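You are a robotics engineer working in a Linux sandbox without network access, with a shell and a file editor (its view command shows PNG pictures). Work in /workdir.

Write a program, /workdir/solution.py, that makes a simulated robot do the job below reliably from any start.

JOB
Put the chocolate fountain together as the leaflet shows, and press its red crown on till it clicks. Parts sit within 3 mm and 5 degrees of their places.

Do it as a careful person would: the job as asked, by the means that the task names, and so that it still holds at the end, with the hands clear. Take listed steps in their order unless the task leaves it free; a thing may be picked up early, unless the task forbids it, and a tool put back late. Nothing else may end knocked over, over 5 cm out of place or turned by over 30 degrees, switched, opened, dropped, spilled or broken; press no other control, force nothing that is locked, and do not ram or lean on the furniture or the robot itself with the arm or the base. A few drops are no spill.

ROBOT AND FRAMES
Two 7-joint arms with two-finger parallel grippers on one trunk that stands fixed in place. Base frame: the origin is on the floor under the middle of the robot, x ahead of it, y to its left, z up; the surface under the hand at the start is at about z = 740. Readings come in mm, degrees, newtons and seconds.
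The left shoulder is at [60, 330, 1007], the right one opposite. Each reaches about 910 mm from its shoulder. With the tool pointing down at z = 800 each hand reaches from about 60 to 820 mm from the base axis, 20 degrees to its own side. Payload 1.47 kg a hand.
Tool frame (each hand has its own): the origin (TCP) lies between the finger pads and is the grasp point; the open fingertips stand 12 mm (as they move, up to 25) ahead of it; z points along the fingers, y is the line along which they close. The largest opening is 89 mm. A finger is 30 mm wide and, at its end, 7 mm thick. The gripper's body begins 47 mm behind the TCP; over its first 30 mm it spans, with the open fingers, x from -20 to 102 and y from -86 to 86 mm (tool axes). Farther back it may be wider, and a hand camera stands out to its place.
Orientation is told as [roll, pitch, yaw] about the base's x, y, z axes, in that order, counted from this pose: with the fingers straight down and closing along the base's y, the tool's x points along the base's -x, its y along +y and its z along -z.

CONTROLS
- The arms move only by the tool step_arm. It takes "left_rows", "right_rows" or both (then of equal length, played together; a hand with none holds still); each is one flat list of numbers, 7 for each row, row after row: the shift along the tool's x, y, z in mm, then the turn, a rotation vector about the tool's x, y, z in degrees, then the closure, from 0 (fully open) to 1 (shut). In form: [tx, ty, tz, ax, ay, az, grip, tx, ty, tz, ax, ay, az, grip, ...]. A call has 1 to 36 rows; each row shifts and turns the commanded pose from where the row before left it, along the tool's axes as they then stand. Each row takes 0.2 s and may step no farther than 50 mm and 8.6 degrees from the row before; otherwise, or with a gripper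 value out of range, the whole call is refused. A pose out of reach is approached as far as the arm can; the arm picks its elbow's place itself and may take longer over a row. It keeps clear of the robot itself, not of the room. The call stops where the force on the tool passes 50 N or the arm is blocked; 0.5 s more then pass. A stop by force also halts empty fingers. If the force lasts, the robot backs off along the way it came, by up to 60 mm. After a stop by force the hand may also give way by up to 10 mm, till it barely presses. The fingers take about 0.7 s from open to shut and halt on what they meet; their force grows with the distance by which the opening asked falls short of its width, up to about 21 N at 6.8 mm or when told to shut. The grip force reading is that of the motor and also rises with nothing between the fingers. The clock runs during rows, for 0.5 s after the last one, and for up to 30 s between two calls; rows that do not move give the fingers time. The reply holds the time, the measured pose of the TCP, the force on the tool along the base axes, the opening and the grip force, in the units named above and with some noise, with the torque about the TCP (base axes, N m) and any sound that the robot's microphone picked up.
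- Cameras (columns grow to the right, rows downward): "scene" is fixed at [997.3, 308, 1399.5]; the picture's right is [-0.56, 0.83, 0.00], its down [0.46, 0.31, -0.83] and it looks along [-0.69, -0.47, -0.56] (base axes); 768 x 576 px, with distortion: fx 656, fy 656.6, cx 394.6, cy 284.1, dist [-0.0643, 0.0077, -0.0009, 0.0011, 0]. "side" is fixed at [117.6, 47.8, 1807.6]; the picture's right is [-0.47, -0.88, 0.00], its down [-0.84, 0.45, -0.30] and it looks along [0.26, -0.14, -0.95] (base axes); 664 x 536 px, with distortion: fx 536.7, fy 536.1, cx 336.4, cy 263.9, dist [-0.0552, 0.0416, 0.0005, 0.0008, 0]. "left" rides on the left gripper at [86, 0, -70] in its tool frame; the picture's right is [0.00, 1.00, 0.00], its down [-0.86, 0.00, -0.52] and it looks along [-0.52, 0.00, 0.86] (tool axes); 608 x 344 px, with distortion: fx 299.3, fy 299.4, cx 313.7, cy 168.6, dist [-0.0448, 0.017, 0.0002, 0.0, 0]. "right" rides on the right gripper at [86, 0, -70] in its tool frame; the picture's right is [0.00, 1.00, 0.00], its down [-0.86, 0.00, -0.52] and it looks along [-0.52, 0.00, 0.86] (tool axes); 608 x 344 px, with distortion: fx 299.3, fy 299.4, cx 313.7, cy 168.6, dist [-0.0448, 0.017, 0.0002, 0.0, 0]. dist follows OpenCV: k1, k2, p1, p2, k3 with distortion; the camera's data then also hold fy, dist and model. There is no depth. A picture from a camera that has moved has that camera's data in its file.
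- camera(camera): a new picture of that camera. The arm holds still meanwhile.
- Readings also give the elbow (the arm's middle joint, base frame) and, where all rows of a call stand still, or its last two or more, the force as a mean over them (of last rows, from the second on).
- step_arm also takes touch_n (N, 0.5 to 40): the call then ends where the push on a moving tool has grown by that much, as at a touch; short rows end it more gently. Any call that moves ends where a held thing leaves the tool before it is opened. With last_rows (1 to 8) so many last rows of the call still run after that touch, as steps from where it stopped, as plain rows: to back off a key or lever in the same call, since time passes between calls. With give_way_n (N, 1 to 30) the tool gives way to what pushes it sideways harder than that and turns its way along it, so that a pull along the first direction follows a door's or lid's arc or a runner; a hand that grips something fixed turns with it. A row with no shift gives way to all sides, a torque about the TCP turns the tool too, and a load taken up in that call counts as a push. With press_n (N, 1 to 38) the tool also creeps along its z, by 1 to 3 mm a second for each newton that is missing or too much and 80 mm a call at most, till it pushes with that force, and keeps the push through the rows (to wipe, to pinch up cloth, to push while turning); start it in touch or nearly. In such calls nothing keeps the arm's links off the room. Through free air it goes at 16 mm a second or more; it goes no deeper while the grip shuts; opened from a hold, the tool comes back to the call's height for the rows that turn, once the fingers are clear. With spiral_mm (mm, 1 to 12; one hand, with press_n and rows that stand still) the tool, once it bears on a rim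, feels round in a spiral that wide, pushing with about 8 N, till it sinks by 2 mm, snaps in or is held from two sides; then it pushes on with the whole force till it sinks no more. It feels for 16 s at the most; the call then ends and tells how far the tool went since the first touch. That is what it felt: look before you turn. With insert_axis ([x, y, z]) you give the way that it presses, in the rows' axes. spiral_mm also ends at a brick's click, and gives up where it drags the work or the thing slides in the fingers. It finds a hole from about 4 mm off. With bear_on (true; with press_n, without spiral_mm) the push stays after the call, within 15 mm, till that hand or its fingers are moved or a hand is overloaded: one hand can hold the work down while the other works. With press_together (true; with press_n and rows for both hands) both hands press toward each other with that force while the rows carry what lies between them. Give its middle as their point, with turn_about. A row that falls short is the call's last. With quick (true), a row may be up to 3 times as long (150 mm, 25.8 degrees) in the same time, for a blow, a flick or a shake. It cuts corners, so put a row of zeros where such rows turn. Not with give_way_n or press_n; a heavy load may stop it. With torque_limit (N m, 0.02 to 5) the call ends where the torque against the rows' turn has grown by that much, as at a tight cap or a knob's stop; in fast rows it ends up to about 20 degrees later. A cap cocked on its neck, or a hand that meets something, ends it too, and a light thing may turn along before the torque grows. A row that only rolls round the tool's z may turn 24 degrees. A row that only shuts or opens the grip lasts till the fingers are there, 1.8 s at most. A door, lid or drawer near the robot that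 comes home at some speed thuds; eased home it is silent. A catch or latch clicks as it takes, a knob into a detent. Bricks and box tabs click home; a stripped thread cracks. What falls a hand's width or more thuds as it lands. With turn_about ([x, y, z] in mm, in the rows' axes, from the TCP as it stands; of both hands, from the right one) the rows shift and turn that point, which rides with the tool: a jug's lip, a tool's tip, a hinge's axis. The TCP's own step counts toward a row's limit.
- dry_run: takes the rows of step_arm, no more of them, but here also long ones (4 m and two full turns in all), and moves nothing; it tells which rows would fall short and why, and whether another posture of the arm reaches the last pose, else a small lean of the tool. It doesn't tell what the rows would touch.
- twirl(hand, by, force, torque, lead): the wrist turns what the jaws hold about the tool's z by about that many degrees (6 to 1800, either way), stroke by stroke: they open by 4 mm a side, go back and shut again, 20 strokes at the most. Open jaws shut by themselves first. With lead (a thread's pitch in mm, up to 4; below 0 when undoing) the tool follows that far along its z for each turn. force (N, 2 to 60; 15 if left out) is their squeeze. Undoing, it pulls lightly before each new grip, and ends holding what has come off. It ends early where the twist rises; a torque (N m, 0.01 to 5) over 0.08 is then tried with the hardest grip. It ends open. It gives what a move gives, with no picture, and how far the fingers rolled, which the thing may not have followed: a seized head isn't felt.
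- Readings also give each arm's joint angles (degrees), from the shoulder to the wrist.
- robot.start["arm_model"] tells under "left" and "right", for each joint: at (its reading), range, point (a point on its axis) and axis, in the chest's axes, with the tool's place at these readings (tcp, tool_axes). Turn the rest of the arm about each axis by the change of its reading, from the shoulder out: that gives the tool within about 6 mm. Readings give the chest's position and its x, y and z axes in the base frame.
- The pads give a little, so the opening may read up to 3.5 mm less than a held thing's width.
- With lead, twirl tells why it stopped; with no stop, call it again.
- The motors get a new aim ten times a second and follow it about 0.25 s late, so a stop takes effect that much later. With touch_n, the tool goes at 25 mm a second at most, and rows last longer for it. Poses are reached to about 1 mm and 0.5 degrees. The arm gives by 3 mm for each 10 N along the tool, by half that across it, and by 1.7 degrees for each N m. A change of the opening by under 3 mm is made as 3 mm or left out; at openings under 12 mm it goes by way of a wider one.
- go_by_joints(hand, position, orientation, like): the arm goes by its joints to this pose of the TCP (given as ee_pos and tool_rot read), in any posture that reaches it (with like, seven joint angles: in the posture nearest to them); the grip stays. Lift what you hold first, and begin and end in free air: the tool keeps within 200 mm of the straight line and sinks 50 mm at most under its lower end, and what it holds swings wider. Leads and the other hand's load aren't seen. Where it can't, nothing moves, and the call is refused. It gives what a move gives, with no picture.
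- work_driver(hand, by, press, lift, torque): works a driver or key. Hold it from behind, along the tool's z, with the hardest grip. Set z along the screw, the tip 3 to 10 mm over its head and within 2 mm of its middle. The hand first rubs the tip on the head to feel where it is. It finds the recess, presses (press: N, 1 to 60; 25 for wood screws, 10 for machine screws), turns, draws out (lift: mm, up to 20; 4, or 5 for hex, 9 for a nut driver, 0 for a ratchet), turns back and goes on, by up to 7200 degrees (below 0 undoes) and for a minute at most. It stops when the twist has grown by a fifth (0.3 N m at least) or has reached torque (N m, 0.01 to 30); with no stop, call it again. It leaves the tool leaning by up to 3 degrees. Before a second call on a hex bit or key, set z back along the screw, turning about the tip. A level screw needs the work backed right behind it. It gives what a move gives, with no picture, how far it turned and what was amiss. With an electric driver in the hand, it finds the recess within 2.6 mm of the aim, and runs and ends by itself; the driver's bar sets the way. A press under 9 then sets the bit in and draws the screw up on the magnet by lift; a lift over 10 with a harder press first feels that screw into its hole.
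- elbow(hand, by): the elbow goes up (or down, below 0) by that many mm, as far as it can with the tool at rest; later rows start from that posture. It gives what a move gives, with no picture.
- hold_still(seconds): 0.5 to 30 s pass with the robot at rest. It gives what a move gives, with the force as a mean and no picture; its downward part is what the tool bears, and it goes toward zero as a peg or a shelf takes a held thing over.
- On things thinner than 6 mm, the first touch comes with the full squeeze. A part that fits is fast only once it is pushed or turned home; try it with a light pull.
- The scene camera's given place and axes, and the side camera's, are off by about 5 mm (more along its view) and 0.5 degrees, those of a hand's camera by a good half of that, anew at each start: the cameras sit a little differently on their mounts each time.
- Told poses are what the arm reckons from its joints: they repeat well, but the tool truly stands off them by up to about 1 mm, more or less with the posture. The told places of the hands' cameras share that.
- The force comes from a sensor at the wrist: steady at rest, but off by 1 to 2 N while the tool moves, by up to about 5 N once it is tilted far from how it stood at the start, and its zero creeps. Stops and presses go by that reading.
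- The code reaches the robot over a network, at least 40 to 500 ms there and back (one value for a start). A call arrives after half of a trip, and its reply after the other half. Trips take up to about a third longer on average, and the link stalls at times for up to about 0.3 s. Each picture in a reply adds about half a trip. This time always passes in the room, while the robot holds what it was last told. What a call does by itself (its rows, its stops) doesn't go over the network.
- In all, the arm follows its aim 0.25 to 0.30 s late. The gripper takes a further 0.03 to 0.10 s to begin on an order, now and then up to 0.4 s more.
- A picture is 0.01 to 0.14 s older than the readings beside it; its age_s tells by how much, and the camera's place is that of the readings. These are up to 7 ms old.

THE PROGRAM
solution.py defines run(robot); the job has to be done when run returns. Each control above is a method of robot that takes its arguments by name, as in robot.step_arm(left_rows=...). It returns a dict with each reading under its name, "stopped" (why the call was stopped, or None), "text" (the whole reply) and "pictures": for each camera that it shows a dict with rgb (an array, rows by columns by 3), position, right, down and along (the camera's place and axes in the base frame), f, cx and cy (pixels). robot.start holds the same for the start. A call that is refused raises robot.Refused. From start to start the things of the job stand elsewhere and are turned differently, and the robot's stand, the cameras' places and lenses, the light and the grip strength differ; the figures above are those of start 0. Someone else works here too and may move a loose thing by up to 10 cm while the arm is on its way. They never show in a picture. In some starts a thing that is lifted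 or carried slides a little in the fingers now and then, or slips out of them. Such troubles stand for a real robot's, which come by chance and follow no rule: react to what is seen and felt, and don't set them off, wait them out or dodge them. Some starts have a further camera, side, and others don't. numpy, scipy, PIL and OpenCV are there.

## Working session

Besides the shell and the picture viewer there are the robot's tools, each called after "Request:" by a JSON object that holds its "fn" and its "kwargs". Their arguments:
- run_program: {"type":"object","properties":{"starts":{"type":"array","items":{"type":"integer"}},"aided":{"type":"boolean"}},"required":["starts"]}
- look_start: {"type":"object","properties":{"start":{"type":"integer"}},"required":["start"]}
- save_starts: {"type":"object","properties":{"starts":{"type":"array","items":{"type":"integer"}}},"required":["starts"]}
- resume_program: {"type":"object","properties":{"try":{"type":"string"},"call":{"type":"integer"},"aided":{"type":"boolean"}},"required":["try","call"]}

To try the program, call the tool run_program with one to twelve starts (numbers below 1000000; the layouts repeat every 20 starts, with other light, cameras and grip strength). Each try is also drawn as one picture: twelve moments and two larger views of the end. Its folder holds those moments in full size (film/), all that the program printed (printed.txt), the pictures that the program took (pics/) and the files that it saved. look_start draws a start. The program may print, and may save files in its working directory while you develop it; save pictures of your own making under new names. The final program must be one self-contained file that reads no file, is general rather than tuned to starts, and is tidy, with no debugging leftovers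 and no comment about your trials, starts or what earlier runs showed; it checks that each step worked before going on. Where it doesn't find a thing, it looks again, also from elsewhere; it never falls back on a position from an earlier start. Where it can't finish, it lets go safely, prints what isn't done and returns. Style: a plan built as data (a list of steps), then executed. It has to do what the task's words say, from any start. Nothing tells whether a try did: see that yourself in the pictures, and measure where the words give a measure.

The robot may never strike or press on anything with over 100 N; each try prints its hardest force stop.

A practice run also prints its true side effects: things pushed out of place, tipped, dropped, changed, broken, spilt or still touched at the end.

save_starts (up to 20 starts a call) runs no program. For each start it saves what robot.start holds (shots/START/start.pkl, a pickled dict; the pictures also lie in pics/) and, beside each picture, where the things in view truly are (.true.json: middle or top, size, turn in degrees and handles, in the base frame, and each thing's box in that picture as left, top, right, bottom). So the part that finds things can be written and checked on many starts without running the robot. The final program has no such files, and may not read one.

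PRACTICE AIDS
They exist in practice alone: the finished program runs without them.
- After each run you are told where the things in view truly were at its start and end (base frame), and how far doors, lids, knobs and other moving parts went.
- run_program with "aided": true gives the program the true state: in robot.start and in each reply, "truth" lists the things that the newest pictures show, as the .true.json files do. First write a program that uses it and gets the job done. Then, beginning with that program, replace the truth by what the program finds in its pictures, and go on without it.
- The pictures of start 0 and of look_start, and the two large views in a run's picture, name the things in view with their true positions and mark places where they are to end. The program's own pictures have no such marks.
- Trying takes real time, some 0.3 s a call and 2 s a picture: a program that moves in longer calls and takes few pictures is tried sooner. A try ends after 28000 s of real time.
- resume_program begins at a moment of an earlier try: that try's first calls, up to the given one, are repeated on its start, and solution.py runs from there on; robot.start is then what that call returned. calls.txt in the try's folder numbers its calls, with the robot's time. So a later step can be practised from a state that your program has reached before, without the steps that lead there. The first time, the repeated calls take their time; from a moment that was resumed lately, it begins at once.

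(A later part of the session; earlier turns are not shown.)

View /tmp/a.png

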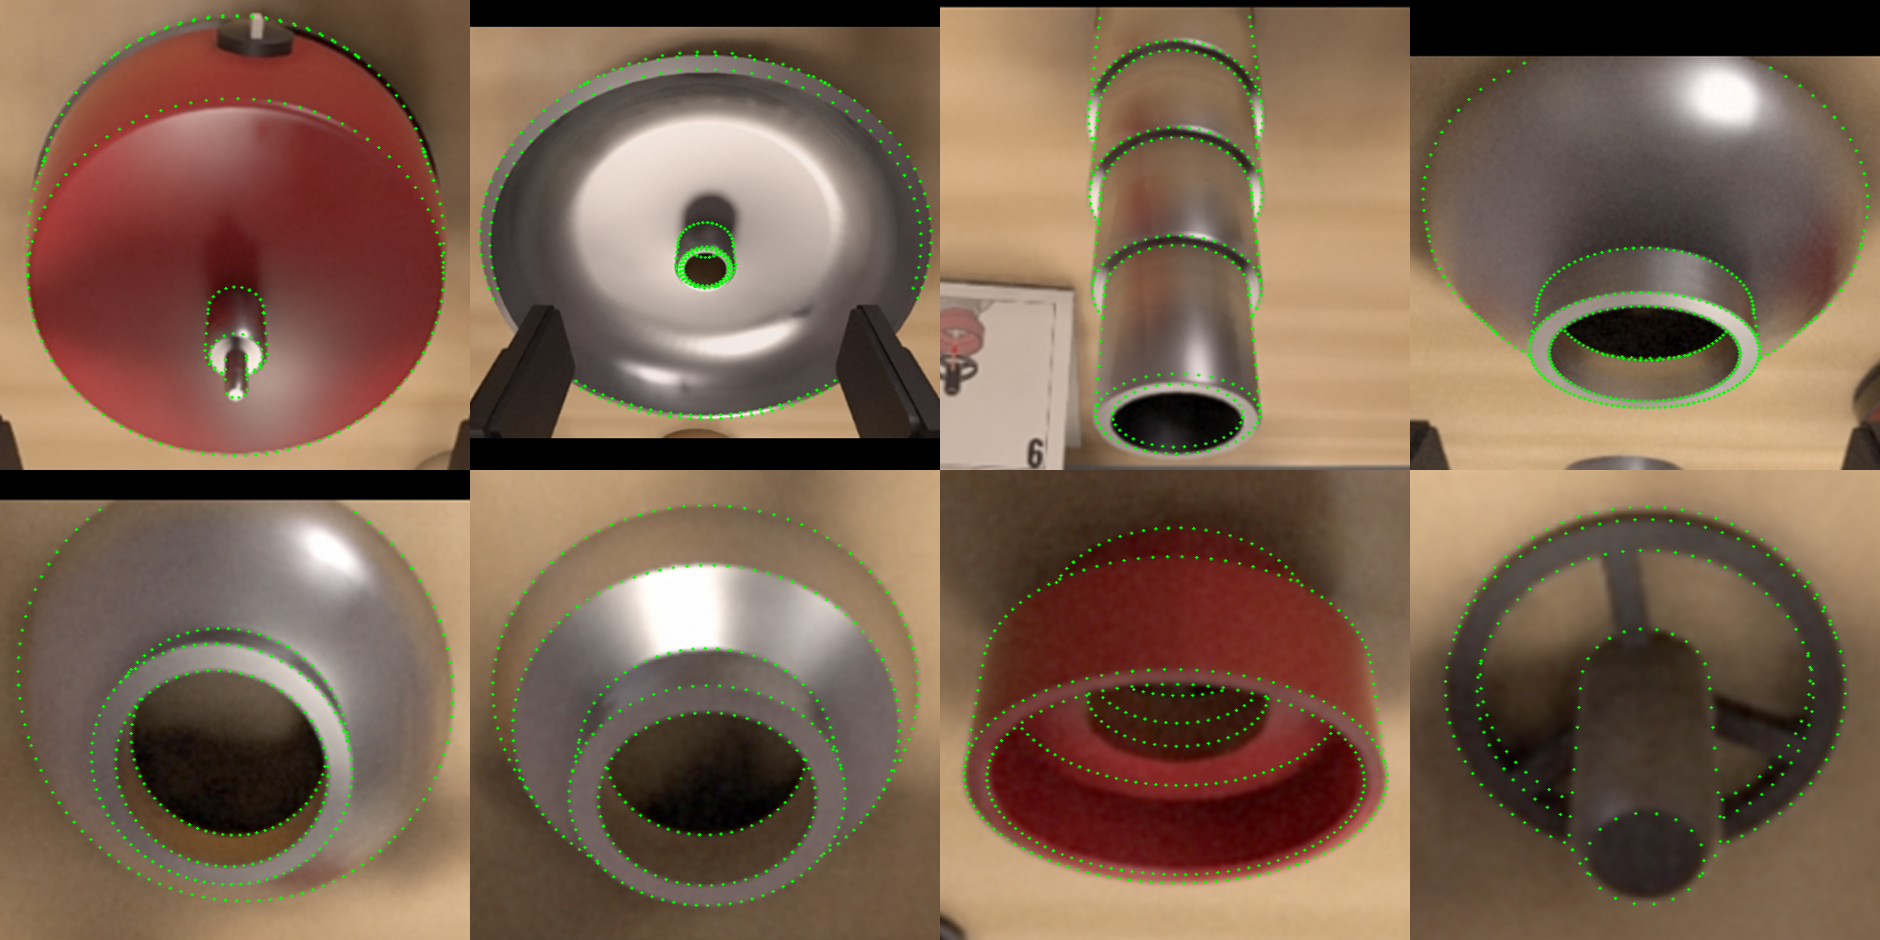

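```bash
cd /workdir; ls; ls src dev runs; wc -l src/*.py dev/*.py; cat src/a_head.py src/b_geom.py src/c_shapes.py
```

```text
dev
pics
runs
shots
solution.py
src
start0
tools_common.py
dev:
armov.py
build.sh
bundle.py
e1.py
e2.py
e3.py
e4.py
e5.py
e6.py
kin0.py
lib0.py
mk.sh
mont.py
rect.py
sol.py
vis.py

runs:
002_start0
003_start7
004_start0
005_start0
006_start0
007_start13

src:
a_head.py
b_geom.py
c_shapes.py
d_parts.py
e_vision.py
   14 src/a_head.py
   76 src/b_geom.py
   89 src/c_shapes.py
   48 src/d_parts.py
  182 src/e_vision.py
   28 dev/armov.py
   68 dev/bundle.py
   12 dev/e1.py
   17 dev/e2.py
   26 dev/e3.py
   33 dev/e4.py
   25 dev/e5.py
   18 dev/e6.py
   21 dev/kin0.py
   48 dev/lib0.py
   11 dev/mont.py
   18 dev/rect.py
  409 dev/sol.py
   26 dev/vis.py
 1169 total
"""Puts the chocolate fountain together and presses its crown on.

Every part is a solid of revolution, found by fitting its outline to the edges in the hand cameras' pictures.
The arms' postures and ways are planned against a model of the table, the wall, the leaflet and the parts.
Lengths are in mm, forces in N, angles in degrees unless a name says otherwise.
"""
import itertools
from dataclasses import dataclass

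import cv2
import numpy as np
from scipy.sparse.csgraph import dijkstra
from scipy.spatial.transform import Rotation

# ---------------------------------------------------------------------------------------------------- geometry

HANDS = ("left", "right")
TABLE_Z = 740.0
TABLE_WIDTH = 880.0
UP = np.array([0.0, 0.0, 1.0])
TOOL_DOWN = np.diag([-1.0, 1.0, -1.0])
FULL_OPENING = 89.0
PAD_HALF_WIDTH = 15.0
CAMERA_AT = np.array([86.0, 0.0, -70.0])
CAMERA_AXES = np.array([[0.0, 1.0, 0.0], [-0.8562, 0.0, -0.5166], [-0.5166, 0.0, 0.8562]]).T


def turn(vector):
    """The rotation matrix of a rotation vector in degrees."""
    return Rotation.from_rotvec(vector, degrees=True).as_matrix()


def turn_vector(matrix):
    return Rotation.from_matrix(matrix).as_rotvec(degrees=True)


def tool_axes(pitch, yaw, roll=0.0):
    return Rotation.from_euler("xyz", [roll, pitch, yaw], degrees=True).as_matrix() @ TOOL_DOWN


def unit(vectors):
    return vectors / np.maximum(np.linalg.norm(vectors, axis=-1, keepdims=True), 1e-9)


def grid(*ranges):
    return np.stack(np.meshgrid(*ranges, indexing="ij"), -1).reshape(-1, len(ranges)).astype(float)


def span(reach, step):
    return np.arange(-int(reach / step), int(reach / step) + 1) * step


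def fingertip(opening):
    """How far the fingertips stand ahead of the TCP."""
    return np.sqrt(55.0 ** 2 - (opening / 2 - 9.0) ** 2) - 30.0


@dataclass
class Pose:
    p: np.ndarray
    R: np.ndarray

    def __matmul__(self, other):
        return Pose(self.p + self.R @ other.p, self.R @ other.R)

    def inverse(self):
        return Pose(-self.R.T @ self.p, self.R.T)

    def shifted(self, by):
        return Pose(self.p + by, self.R)

    def outward(self, points):
        return points @ self.R.T + self.p

    def inward(self, points):
        return (points - self.p) @ self.R

    @property
    def axis(self):
        return self.R[:, 2]

    @property
    def lean(self):
        return np.degrees(np.arccos(np.clip(self.R[2, 2], -1, 1)))


def upright(x, y, z=TABLE_Z):
    return Pose(np.array([x, y, z], float), np.eye(3))


# ------------------------------------------------------------------------------------------------------- parts

def ring(radius, height, angles):
    return np.stack(np.broadcast_arrays(radius * np.cos(angles), radius * np.sin(angles), height), -1)


class Shape:
    """A solid of revolution. Each loop runs anticlockwise in (radius, height); a third number marks a crease.

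    bulk: cylinders (radius, bottom, top) that enclose it. helix: (radius, bottom, top, pitch) of a screw flight.
    """

    def __init__(self, colour, loops, bulk, helix=None):
        self.colour, self.bulk, self.helix = colour, np.array(bulk, float), helix
        corners = [np.array([corner[:2] for corner in loop], float) for loop in loops]
        self.crease = np.array([len(corner) > 2 for loop in loops for corner in loop])
        self.start = np.vstack(corners)
        self.run = np.vstack([np.roll(c, -1, 0) - c for c in corners])
        self.normal = unit(self.run[:, ::-1] * [1, -1])
        self.normal_before = unit(np.vstack([c - np.roll(c, 1, 0) for c in corners])[:, ::-1] * [1, -1])
        self.radius, self.height = self.bulk[:, 0].max(), self.bulk[:, 2].max()

    def edges(self, eye, spacing):
        """Points and tangents of the creases and contours seen from the eye, and probes just off the surface."""
        found = []
        distance, bearing = np.hypot(eye[0], eye[1]) + 1e-6, np.arctan2(eye[1], eye[0])
        for (r, z), run, normal, before, crease in zip(self.start, self.run, self.normal, self.normal_before,
                                                       self.crease):
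            if r > 1:
                angles = np.linspace(0, 2 * np.pi, int(np.clip(2 * np.pi * r / spacing, 10, 100)), endpoint=False)
                sight = np.stack([distance * np.cos(angles - bearing) - r, np.full_like(angles, eye[2] - z)], -1)
                facing, faced = sight @ normal > 0, sight @ before > 0
                angles = angles[(facing | faced) if crease else (facing != faced)]
                off = 0.4 * unit(normal + before)
                found.append((ring(r, z, angles), ring(1, 0, angles + np.pi / 2), ring(r + off[0], z + off[1], angles)))
            length = np.hypot(*run)
            if normal[0] > 0.1 and length > 3:
                cosine = (normal[0] * r + normal[1] * (z - eye[2])) / (normal[0] * distance)
                if abs(cosine) < 0.95:
                    foreshortened = length * distance / np.hypot(distance, eye[2] - z)
                    count = int(np.clip(foreshortened / spacing, 1, 30))
                    share, sign = grid((np.arange(count) + 0.5) / count, [-1, 1]).T
                    angles, rs, zs = bearing + sign * np.arccos(cosine), r + share * run[0], z + share * run[1]
                    found.append((ring(rs, zs, angles), ring(*run / length, angles),
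                                  ring(rs + 0.4 * normal[0], zs + 0.4 * normal[1], angles)))
        if self.helix:
            radius, bottom, top, pitch = self.helix
            angles = np.arange(0, 2 * np.pi * (top - bottom) / pitch, max(spacing / radius, 0.3))
            angles = angles[np.cos(angles - bearing) > -0.3]
            points = ring(radius, bottom + angles * pitch / (2 * np.pi), angles)
            found.append((points, unit(ring(radius, pitch / (2 * np.pi), angles + np.pi / 2)), points))
        return [np.vstack(column) for column in zip(*found)]

    def skin(self, eye):
        """Points spread over the surface that faces the eye."""
        length = np.hypot(*self.run.T)
        area = np.cumsum(length * (self.start[:, 0] + self.run[:, 0] / 2))
        count = np.arange(160)
        side = np.searchsorted(area, (count + 0.5) / 160 * area[-1])
        r, z = (self.start[side] + self.run[side] * (0.2 + 0.6 * (count * 0.755 % 1))[:, None]
                + 0.4 * self.normal[side]).T
        points = ring(r, z, count * 2.4)
        return points[np.sum(ring(*self.normal[side].T, count * 2.4) * unit(eye - points), 1) > 0.15]

    def hides(self, points, eye):
        """Which of the points lie behind this solid."""
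        sight = eye - points
        rise = np.where(np.abs(self.run[:, 1]) < 0.05, 0.05, self.run[:, 1])
        slope = self.run[:, 0] / rise
        r0, dr = self.start[:, 0] + slope * (points[:, 2:] - self.start[:, 1]), slope * sight[:, 2:]
        a = np.sum(sight[:, :2] ** 2, 1)[:, None] - dr ** 2
        b = np.sum(sight[:, :2] * points[:, :2], 1)[:, None] - r0 * dr
        c = np.sum(points[:, :2] ** 2, 1)[:, None] - r0 ** 2
        hidden = np.zeros(len(points), bool)
        with np.errstate(invalid="ignore", divide="ignore"):
            root = np.sqrt(b * b - a * c)
            for t in ((-b - root) / a, (-b + root) / a):
                share = (points[:, 2:] + t * sight[:, 2:] - self.start[:, 1]) / rise
                hidden |= np.any((t > 0) & (t < 1) & (share >= 0) & (share <= 1), 1)
        return hidden

    def distance(self, points):
        """Distance from the enclosing cylinders, below zero inside."""
        r, z = np.hypot(points[..., 0], points[..., 1])[..., None], points[..., 2:]
        side, end = r - self.bulk[:, 0], np.maximum(self.bulk[:, 1] - z, z - self.bulk[:, 2])
        outside = np.hypot(np.maximum(side, 0), np.maximum(end, 0))
        return np.min(outside + np.minimum(np.maximum(side, end), 0), -1)
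```

```bash
cd /workdir; cat src/d_parts.py src/e_vision.py
```

```text
C = "crease"
SHAPES = {
    "base": Shape("red", [[(0, 0), (76, 0, C), (76, 6, C), (74, 6), (69, 40), (62, 64, C), (8, 64, C), (8, 83),
                           (6.5, 85, C), (2.8, 85), (2.8, 97.5), (1.8, 99), (0, 99)]],
                  [(84, 0, 42), (69, 42, 64), (8, 64, 85), (3, 85, 99)]),
    "basin": Shape("grey", [[(10, 0), (58, 0), (72, 9), (80, 23), (80, 37, C), (77, 37, C), (77, 24), (70, 11),
                             (57, 3), (12.3, 3, C), (12.3, 19), (10.8, 21, C), (8.7, 21, C), (8.7, 1.3)]],
                   [(72, 0, 10), (80, 10, 37)]),
    "auger": Shape("grey", [[(3.5, 0), (11.8, 0, C), (11.8, 4), (7.5, 16), (5, 16), (5, 139), (3, 139), (3, 152),
                             (1.5, 154), (0, 154), (0, 14), (3.5, 14)]],
                   [(12, 0, 139), (3, 139, 154)], helix=(11.8, 12, 138, 17.5)),
    "tower": Shape("grey", [[(14, 0), (25.5, 0, C), (25.5, 60, C), (22, 60, C), (22, 94, C), (19.3, 94, C),
                             (19.3, 128, C), (16.5, 128, C), (16.5, 160, C), (13, 160, C), (13, 1)]],
                   [(25.5, 0, 60), (22, 60, 94), (19.3, 94, 128), (16.5, 128, 160)]),
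    "large tier": Shape("grey", [[(58, 0, C), (54, 9), (43, 17), (27.5, 22, C), (27.5, 34, C), (22.9, 34, C),
                                  (22.9, 22, C), (41, 14), (51, 7), (55, 0)]],
                        [(58, 0, 12), (45, 12, 21), (28, 21, 34)]),
    "middle tier": Shape("grey", [[(48, 0, C), (44.5, 8), (36, 15), (24.7, 19, C), (24.7, 31, C), (20, 31, C),
                                   (20, 19, C), (34, 12), (42, 6), (45, 0)]],
                         [(48, 0, 11), (38, 11, 18), (25, 18, 31)]),
    "small tier": Shape("grey", [[(38, 0, C), (33, 10, C), (21.7, 16, C), (21.7, 28, C), (17.3, 28, C),
                                  (17.3, 16, C), (31, 8), (35, 0)]],
                        [(38, 0, 12), (22, 12, 28)]),
    "crown": Shape("red", [[(18, 0), (20, 0, C), (20, 10, C), (28, 14, C), (28, 30, C), (25, 30, C), (25, 14, C),
                            (13, 14, C), (13, 10), (16.7, 10), (16.7, 1)]],
                   [(20, 0, 10), (28, 10, 30)]),
    "guide": Shape("grey", [[(20, 0, C), (24, 0, C), (24, 4, C), (20, 4, C)],
                            [(4, 0), (7.5, 0), (7.5, 31.5), (6, 33, C), (0, 33), (0, 20), (4, 20)]],
                   [(24, 0, 4), (7.5, 4, 33)]),
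    "peg": Shape("wood", [[(0, 0), (32, 0, C), (32, 10, C), (0, 10)]], [(32, 0, 10), (3, 10, 24)]),
}


class Body:
    """A part and where it is; the pose's origin is the middle of its bottom."""

    def __init__(self, name, pose):
        self.name, self.shape, self.pose = name, SHAPES[name], pose

    @property
    def middle(self):
        return self.pose.p + self.pose.axis * self.shape.height / 2

    @property
    def top(self):
        return self.pose.p + self.pose.axis * self.shape.height


# ------------------------------------------------------------------------------------------------------ vision

def ramp(value, low, high):
    return np.clip((value - low) / (high - low), 0, 1).astype(np.float32)


class View:
    """An undistorted picture with its camera, its edges and its colour classes."""

    def __init__(self, picture, hand=None, opening=FULL_OPENING, mounts=None):
        self.hand, self.opening, self.mounts = hand, opening, mounts
        axes = np.array([picture["right"], picture["down"], picture["along"]], float).T
        self.told = Pose(np.array(picture["position"], float), Rotation.from_matrix(axes).as_matrix())
        self.tool = self.told @ Pose(CAMERA_AT, CAMERA_AXES).inverse()
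        self.offset = np.zeros(3)
        self.focal = np.array([picture["f"], picture.get("fy", picture["f"])])
        self.centre = np.array([picture["cx"], picture["cy"]])
        self.size = np.array(picture["rgb"].shape[1::-1])
        lens = np.array([[self.focal[0], 0, self.centre[0]], [0, self.focal[1], self.centre[1]], [0, 0, 1]])
        maps = cv2.initUndistortRectifyMap(lens, np.array(picture.get("dist", np.zeros(5)), float), None, lens,
                                           tuple(map(int, self.size)), cv2.CV_32FC1)
        rgb = cv2.remap(picture["rgb"].astype(np.float32), *maps, cv2.INTER_CUBIC, borderMode=cv2.BORDER_REPLICATE)
        self.rgb = cv2.GaussianBlur(np.maximum(rgb, 0), (0, 0), 0.6)
        log = np.log(cv2.GaussianBlur(self.rgb, (0, 0), 0.6) + 20)
        slope = cv2.Sobel(log, cv2.CV_32F, 1, 0, scale=1 / 8) + 1j * cv2.Sobel(log, cv2.CV_32F, 0, 1, scale=1 / 8)
        doubled = np.sum(slope ** 2, -1)
        self.edge = (doubled / (np.sum(np.abs(slope) ** 2, -1) + 0.045 ** 2)).astype(np.complex64)
        redness, yellowness = log[..., 0] - log[..., 1], log[..., 1] - log[..., 2]
        woody = (yellowness > 0.15) & (redness < 0.45)
        wood = np.median(yellowness[woody]) if woody.mean() > 0.03 else 0.38
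        yellow, red = ramp(yellowness, wood - 0.24, wood - 0.12), ramp(redness - yellowness, 0.15, 0.35)
        self.colour = {"wood": yellow * (1 - red), "red": red, "grey": (1 - yellow) * (1 - red)}

    @property
    def camera(self):
        """The told pose, corrected by what is known of the camera's mount."""
        return (self.told @ self.mounts[self.hand] if self.hand else self.told).shifted(self.offset)

    def project(self, points):
        local = self.camera.inward(points)
        return local[..., :2] / np.maximum(local[..., 2:], 1.0) * self.focal + self.centre

    def inside(self, pixels, border=3):
        return np.all((pixels > border) & (pixels < self.size - 1 - border), -1)

    def read(self, layer, pixels):
        column, row = np.moveaxis(np.clip(pixels + 0.5, 0, self.size - 1).astype(np.int32), -1, 0)
        return layer[row, column]

    def behind_fingers(self, points):
        if not self.hand:
            return np.zeros(points.shape[:-1], bool)
        return behind_fingers(self.tool.inward(points), self.tool.inward(self.camera.p), self.opening)

    def unhidden(self, points, bodies):
        eye = self.camera.p
        return ~(self.behind_fingers(points) | behind_bodies(points, eye, bodies))

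    def edges(self, body, others, pixels_apart):
        """The body's unhidden edge points and their unit normals in the picture."""
        eye = body.pose.inward(self.camera.p)
        spacing = pixels_apart * np.linalg.norm(self.camera.p - body.middle) / self.focal[0]
        points, tangents, probes = body.shape.edges(eye, spacing)
        seen = self.unhidden(body.pose.outward(probes), {body, *others})
        points, tangents = body.pose.outward(points[seen]), tangents[seen] @ body.pose.R.T
        along = unit(self.project(points + 0.1 * tangents) - self.project(points))
        return points, along[:, ::-1] * [1, -1]

    def tally(self, body, others, shifts, pixels_apart=6):
        """For each shift of the body: sums and counts of its edge support and of its colour support."""
        points, normals = self.edges(body, others, pixels_apart)
        skin = body.pose.outward(body.shape.skin(body.pose.inward(self.camera.p)))
        skin = skin[self.unhidden(skin, {body, *others})]
        pixels = self.project(points + shifts[:, None])
        inside = self.inside(pixels)
        support = (self.read(self.edge, pixels) * (normals[:, 0] - 1j * normals[:, 1]) ** 2).real
        pixels = self.project(skin + shifts[:, None])
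        painted = self.inside(pixels)
        colour = self.read(self.colour[body.shape.colour], pixels)
        return np.array([np.sum(support * inside, 1), inside.sum(1), np.sum(colour * painted, 1), painted.sum(1)])

    def misses(self, pixels, normals, reach):
        """How far along its normal the best edge near each pixel lies, and how much that is to be trusted."""
        steps = np.arange(-reach - 1, reach + 1.01, 0.5)
        line = pixels[:, None] + steps[:, None] * normals[:, None]
        along = (normals[:, ::-1] * [1, -1])[:, None]
        profile = sum(cv2.remap(self.rgb, (line + side * along).astype(np.float32), None, cv2.INTER_CUBIC)
                      for side in (-1.2, 0, 1.2)) / 3
        slope = np.linalg.norm(profile[:, 2:] - profile[:, :-2], axis=-1)
        contrast = slope / (profile[:, 1:-1].mean(-1) + 30)
        peak = (slope[:, 1:-1] >= slope[:, :-2]) & (slope[:, 1:-1] > slope[:, 2:])
        trust = peak * contrast[:, 1:-1] ** 2 / (contrast[:, 1:-1] ** 2 + 0.06 ** 2)
        best = np.argmax(trust * np.exp(-(steps[2:-2] / reach) ** 2), 1)
        rows = np.arange(len(pixels))
        low, mid, high = (slope[rows, best + k] for k in range(3))
        between = np.clip(0.25 * (high - low) / np.maximum(2 * mid - low - high, 1e-6), -0.25, 0.25)
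        return steps[2:-2][best] + between, trust[rows, best]


def behind_fingers(points, eye, opening):
    """Which points the fingers hide; all in the tool's frame."""
    sight = eye - points
    sight = np.where(np.abs(sight) < 1e-6, 1e-6, sight)
    hidden = np.zeros(points.shape[:-1], bool)
    for side in (-1, 1):
        one = (np.array([-17, side * (opening / 2 - 0.7), -45]) - points) / sight
        other = (np.array([17, side * (opening / 2 + 17), fingertip(opening) + 1.5]) - points) / sight
        hidden |= np.maximum(np.minimum(one, other).max(-1), 0) < np.minimum(np.maximum(one, other).min(-1), 1)
    return hidden


def behind_bodies(points, eye, bodies):
    hidden = np.zeros(len(points), bool)
    sight = unit(points - eye)
    for body in bodies:
        near = np.linalg.norm(np.cross(sight, body.middle - eye), axis=1) < np.hypot(body.shape.radius,
                                                                                      body.shape.height / 2)
        if near.any():
            hidden[near] |= body.shape.hides(body.pose.inward(points[near]), body.pose.inward(eye))
    return hidden


def scores(views, bodies, others=(), shifts=np.zeros((1, 3)), pixels_apart=6):
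    """How well the bodies, shifted together by each of the shifts, explain the pictures (0 to 1)."""
    edge, edges, colour, painted = sum(view.tally(body, [*bodies, *others], shifts, pixels_apart)
                                       for view in views for body in bodies)
    return edge / (edges + 12) * (0.3 + 0.7 * np.minimum(1.4 * colour / (painted + 1), 1))


def fit(sightings, freedoms, others=(), calibrate=False, reaches=(4, 3, 2, 2, 1.5, 1.5)):
    """Moves bodies so that their edges lie on those in the pictures.

    sightings: pairs (view, body). freedoms: triples (bodies that move as one, frame, spreads), the spreads being
    the expected shifts and turns along the frame's axes, about its origin. With calibrate, the cameras' mounts
    and each picture's small error of place are fitted as well.
    """
    views = list(dict.fromkeys(view for view, _ in sightings)) if calibrate else []
    hands = [hand for hand in HANDS if any(view.hand == hand for view in views)]
    group = {body: k for k, (bodies, _, _) in enumerate(freedoms) for body in bodies}
    spreads = np.concatenate([spread for _, _, spread in freedoms] + [[3, 3, 3, 0.4, 0.4, 0.4]] * len(hands)
                             + [[0.4] * 3] * len(views))
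    first_hand, first_view = 6 * len(freedoms), 6 * (len(freedoms) + len(hands))
    stiffness, total = 1 / np.maximum(spreads, 1e-4) ** 2, np.zeros(len(spreads))

    def leverage(points, pull, frame):
        return np.hstack([pull @ frame.R, np.radians(np.cross(points - frame.p, pull) @ frame.R)])

    for reach in reaches:
        normal, wanted = np.diag(stiffness), -stiffness * total
        for view, body in sightings:
            points, normals = view.edges(body, [*group, *others], 4)
            pixels = view.project(points)
            inside = view.inside(pixels, reach + 3)
            if inside.sum() < 8:
                continue
            points, normals, pixels = points[inside], normals[inside], pixels[inside]
            miss, trust = view.misses(pixels, normals, reach)
            weight = trust / (1 + (miss / (0.35 * reach)) ** 2)
            weight *= min(1.0, 80 / (weight.sum() + 1e-9)) / 0.4 ** 2
            pull = np.stack([np.sum((view.project(points + 0.1 * axis) - pixels) * normals, 1) / 0.1
                             for axis in np.eye(3)], 1)
            rows = np.zeros((len(points), len(spreads)))
            k = group[body]
            rows[:, 6 * k:6 * k + 6] = leverage(points, pull, freedoms[k][1])
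            if calibrate:
                h, v = first_hand + 6 * hands.index(view.hand), first_view + 3 * views.index(view)
                rows[:, h:h + 6], rows[:, v:v + 3] = -leverage(points, pull, view.camera), -pull
            normal += rows.T @ (rows * weight[:, None])
            wanted += rows.T @ (miss * weight)
        change = np.linalg.solve(normal, wanted)
        total += change
        for k, (bodies, frame, _) in enumerate(freedoms):
            motion = frame @ Pose(change[6 * k:6 * k + 3], turn(change[6 * k + 3:6 * k + 6])) @ frame.inverse()
            for body in bodies:
                body.pose = motion @ body.pose
        for k, hand in enumerate(hands):
            step = change[first_hand + 6 * k:first_hand + 6 * k + 6]
            views[0].mounts[hand] = views[0].mounts[hand] @ Pose(step[:3], turn(step[3:]))
        for k, view in enumerate(views):
            view.offset = view.offset + change[first_view + 3 * k:first_view + 3 * k + 3]
```

```bash
cd /workdir; cat dev/lib0.py dev/kin0.py dev/armov.py dev/vis.py tools_common.py dev/build.sh dev/mk.sh
```

```text
import numpy as np, cv2, pickle
from scipy.spatial.transform import Rotation as Rot
R0=np.diag([-1.,1,-1])
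def RR(roll=0,pitch=0,yaw=0): return Rot.from_euler('xyz',[roll,pitch,yaw],degrees=True).as_matrix()@R0
CAMP=np.array([86.,0,-70]); CAMA=np.array([-0.517,0,0.856])
class B:
    def __init__(s,robot):
        s.r=robot; s.st=dict(robot.start); s.grip={h:1-s.st[h+'_gripper_width']/89 for h in('left','right')}; s.n=0; s.pics=[]
        for h in s.grip: s.grip[h]=float(np.clip(s.grip[h],0,1))
    def pose(s,h): return np.array(s.st[h+'_ee_pos'],float),RR(*s.st[h+'_tool_rot'])
    def up(s,r):
        s.st.update(r); s.n+=1; return r
    def rows(s,h,p,R,step=40,turn=8,frm=None):
        p0,Ra=frm or s.pose(h); p=np.array(p,float)
        if R is None: R=Ra
        rv=Rot.from_matrix(Ra.T@R).as_rotvec()
        n=int(max(1,np.ceil(np.linalg.norm(p-p0)/step),np.ceil(np.degrees(np.linalg.norm(rv))/turn)))
        out=[]
        for i in range(n):
            Ri=Ra@Rot.from_rotvec(rv*i/n).as_matrix()
            out.append([*(Ri.T@(p-p0)/n),*np.degrees(rv/n),s.grip[h]])
        return out
    def step(s,h,rows,**k):
        for i in range(0,len(rows),36):
            r=s.up(s.r.step_arm(**{h+'_rows':[float(x) for row in rows[i:i+36] for x in row]},**k))
        return r
    def go(s,h,p,R=None,step=40,turn=8,**k):
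        r=s.step(h,s.rows(h,p,R,step,turn),**k)
        s.say(h,'go',np.round(p,1)); return r
    def say(s,h,*a):
        t=s.st
        print(s.n,h,*a,'->',t[h+'_ee_pos'],t[h+'_tool_rot'],'F',t[h+'_contact_force'],'T',t[h+'_torque'],'w',t[h+'_gripper_width'],t[h+'_finger_force'],'stop',t['stopped'],[l for l in t['text'].split('\n') if 'sound' in l or 'click' in l or 'hear' in l])
    def width(s,h,w,n=1):
        s.grip[h]=float(np.clip(1-w/89,0,1)); r=s.step(h,[[0]*6+[s.grip[h]]]*n); s.say(h,'width',w); return r
    def camto(s,h,c,R): return s.go(h,np.array(c)-R@CAMP,R)
    def lookat(s,h,t,R,d): return s.camto(h,np.array(t)-d*(R@CAMA),R)
    def pic(s,h,name=None):
        r=s.up(s.r.camera(camera=h)); p=r['pictures'][h]
        if name:
            pickle.dump(dict(p,truth=r.get('truth'),st={k:v for k,v in s.st.items() if k not in('pictures','arm_model')}),open(name+'.pkl','wb')); cv2.imwrite(name+'.png',p['rgb'][:,:,::-1])
        return p
def rpy(R): return [float(x) for x in Rot.from_matrix(R@R0.T).as_euler('xyz',degrees=True)]
def _gj(s,h,p,R,like=None):
    k={} if like is None else dict(like=[float(x) for x in like])
    try: r=s.up(s.r.go_by_joints(hand=h,position=[float(x) for x in p],orientation=rpy(R),**k))
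    except s.r.Refused as e: print('refused',e); return None
    s.say(h,'gj',np.round(p,1),r[h+'_joint angles']); return r
B.gj=_gj
import numpy as np
from scipy.spatial.transform import Rotation as Rot
def rotm(a,t):
    K=np.array([[0,-a[2],a[1]],[a[2],0,-a[0]],[-a[1],a[0],0]]); return np.eye(3)+np.sin(t)*K+(1-np.cos(t))*K@K
class Arm:
    def __init__(s,start,h):
        m=start['arm_model'][h]; C=np.array(start['chest axes']).T; c=np.array(start['chest position'])
        s.at=np.array(m['at']); s.lim=np.array(m['range']); s.pt=np.array(m['point'])@C.T+c; s.ax=np.array(m['axis'])@C.T; s.ax/=np.linalg.norm(s.ax,axis=1)[:,None]
        s.tcp=C@np.array(m['tcp'])+c; s.R=C@np.array(m['tool_axes']).T
    def frames(s,q):
        R=np.eye(3);t=np.zeros(3);out=[]
        for i in range(7):
            Ri=rotm(s.ax[i],np.radians(q[i]-s.at[i])); t=t+R@(s.pt[i]-Ri@s.pt[i]); R=R@Ri; out.append((R,t))
        return out
    def fk(s,q):
        F=s.frames(q); R,t=F[-1]
        return R@s.tcp+t,R@s.R,np.array([F[i][0]@s.pt[i]+F[i][1] for i in range(7)]),np.array([F[i][0]@s.ax[i] for i in range(7)])
def project(p,P):
    d=np.asarray(P,float)-p['position']; z=d@p['along']; x=d@p['right']/z; y=d@p['down']/z
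    k1,k2,p1,p2,k3=p['dist']; r=x*x+y*y; f=1+k1*r+k2*r*r+k3*r**3
    return np.stack([p['f']*(x*f+2*p1*x*y+p2*(r+2*x*x))+p['cx'],p['fy']*(y*f+p1*(r+2*y*y)+2*p2*x*y)+p['cy']],-1)
import sys; sys.path.insert(0,'/workdir/dev')
from rect import *
from tools_common import *
# link index (0..6), point in the upright arm from the shoulder, radius
S=[(0,(0,0,0),52),(0,(0,-35,0),50),
(1,(0,-95,0),50),(1,(0,-92,65),50),(1,(0,-88,125),48),(1,(0,-10,130),50),(1,(0,0,180),47),
(2,(2,0,235),48),(2,(25,-5,280),48),(2,(52,-5,293),48),(2,(52,35,293),48),
(3,(52,85,293),46),(3,(15,82,335),46),(3,(-25,72,378),46),(3,(-25,5,378),46),(3,(-25,0,430),46),(3,(-25,0,480),46),
(4,(-25,35,525),38),(4,(-25,72,580),34),(4,(-25,68,635),42),
(5,(-25,15,635),44),(5,(-25,-25,635),44),(5,(-65,0,630),44),(5,(-101,0,622),44),(5,(-101,0,680),40)]
def spheres(a,q,S=S):
    F0=a.frames(np.zeros(7)); F=a.frames(q); out=[]
    for l,p,r in S:
        w=a.pt[0]+np.array(p,float)*[1,np.sign(a.pt[0][1]),1]; w=F0[l][0].T@(w-F0[l][1]); out.append([*(F[l][0]@w+F[l][1]),r])
    return np.array(out)
def draw(p,sp,sc=1.3,S=S):
    im=cv2.resize(p['rgb'][:,:,::-1],None,fx=sc,fy=sc,interpolation=cv2.INTER_CUBIC)
    C=[(0,0,255),(0,200,0),(255,0,0),(0,200,200),(255,0,255),(255,200,0)]
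    for i,s in enumerate(sp):
        z=(s[:3]-p['position'])@p['along']
        if z<100: continue
        u=project(p,s[:3])*sc
        if abs(u).max()<3000: cv2.circle(im,tuple(int(x) for x in u),int(s[3]*p['f']/z*sc),C[S[i%len(S)][0]],1,cv2.LINE_AA)
    return im
def startov(s,c,S=S):
    d=load(s); sp=np.vstack([spheres(Arm(d,h),d[h+'_joint angles'],S) for h in('left','right')]); return cv2.resize(draw(d['pictures'][c],sp,S=S),(900,700))
if __name__=='__main__':
    cv2.imwrite('/tmp/a.png',np.vstack([np.hstack([startov(14,'scene'),startov(13,'scene')]),np.hstack([startov(0,'side'),startov(9,'side')])]))
import sys; sys.path.insert(0,'/workdir/dev'); sys.path.insert(0,'/workdir')
from sol import *
import sol, pickle, json, glob
np.set_printoptions(precision=2,suppress=True,linewidth=170)
NAMES={'fountain base':'base','fountain basin':'basin','fountain auger':'auger','fountain tower':'tower','large fountain tier':'large tier','middle fountain tier':'middle tier','small fountain tier':'small tier','auger guide':'guide','fountain crown':'crown','drying peg':'peg'}
def L(f): return pickle.load(open(f+'.pkl','rb'))
def newmounts(): return {h:Pose(np.zeros(3),np.eye(3)) for h in HANDS}
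def truebodies(T):
    return {NAMES[n]:Body(NAMES[n],Pose(np.array([*t['centre'][:2],t['foot_top_z'][0]],float),turn([0,0,t['yaw']]))) for n,t in T.items() if n in NAMES}
def overlay(v,bodies,others=(),sc=3,box=None,size=None,gamma=0.7):
    pts=[v.project(v.edges(b,[*bodies,*others],4)[0]) for b in bodies]
    al=np.vstack(pts); al=al[v.inside(al)]
    if box is None:
        if len(al)==0: al=np.array([[0,0],v.size])
        c=(al.min(0)+al.max(0))/2; h=(al.max(0)-al.min(0)).max()/2+8; box=(c[0]-h,c[1]-h,c[0]+h,c[1]+h)
    if size: sc=size/(box[2]-box[0])
    M=np.array([[sc,0,-box[0]*sc],[0,sc,-box[1]*sc]])
    im=cv2.warpAffine((255*(np.clip(v.rgb,0,255)/255)**gamma).astype(np.uint8)[:,:,::-1],M,(int(round((box[2]-box[0])*sc)),int(round((box[3]-box[1])*sc))),flags=cv2.INTER_CUBIC)
    im=np.ascontiguousarray(im)
    for k,p in enumerate(pts):
        for u in p[v.inside(p)]: cv2.circle(im,tuple(int(x*8) for x in (u-box[:2])*sc),8,[(0,255,0),(255,255,0),(255,0,255),(0,255,255)][k%4],-1,cv2.LINE_AA,3)
    return im
def sheet(ims,out,cols=4):
    ims=list(ims)
    while len(ims)%cols: ims.append(ims[0]*0)
    cv2.imwrite(out,np.vstack([np.hstack(ims[i:i+cols]) for i in range(0,len(ims),cols)]))
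import pickle, json, numpy as np, cv2
def load(s): return pickle.load(open(f'/workdir/shots/{s}/start.pkl','rb'))
def truth(s):
    T={}
    import glob
    for f in glob.glob(f'/workdir/shots/{s}/pics/*.true.json'):
        for t in json.load(open(f))['things']: T[t['name']]=t
    return T
#!/bin/bash
cd /workdir; cat src/*.py > dev/sol.py
#!/bin/bash
cat /workdir/dev/lib0.py /workdir/dev/kin0.py "$1" > /workdir/solution.py
```

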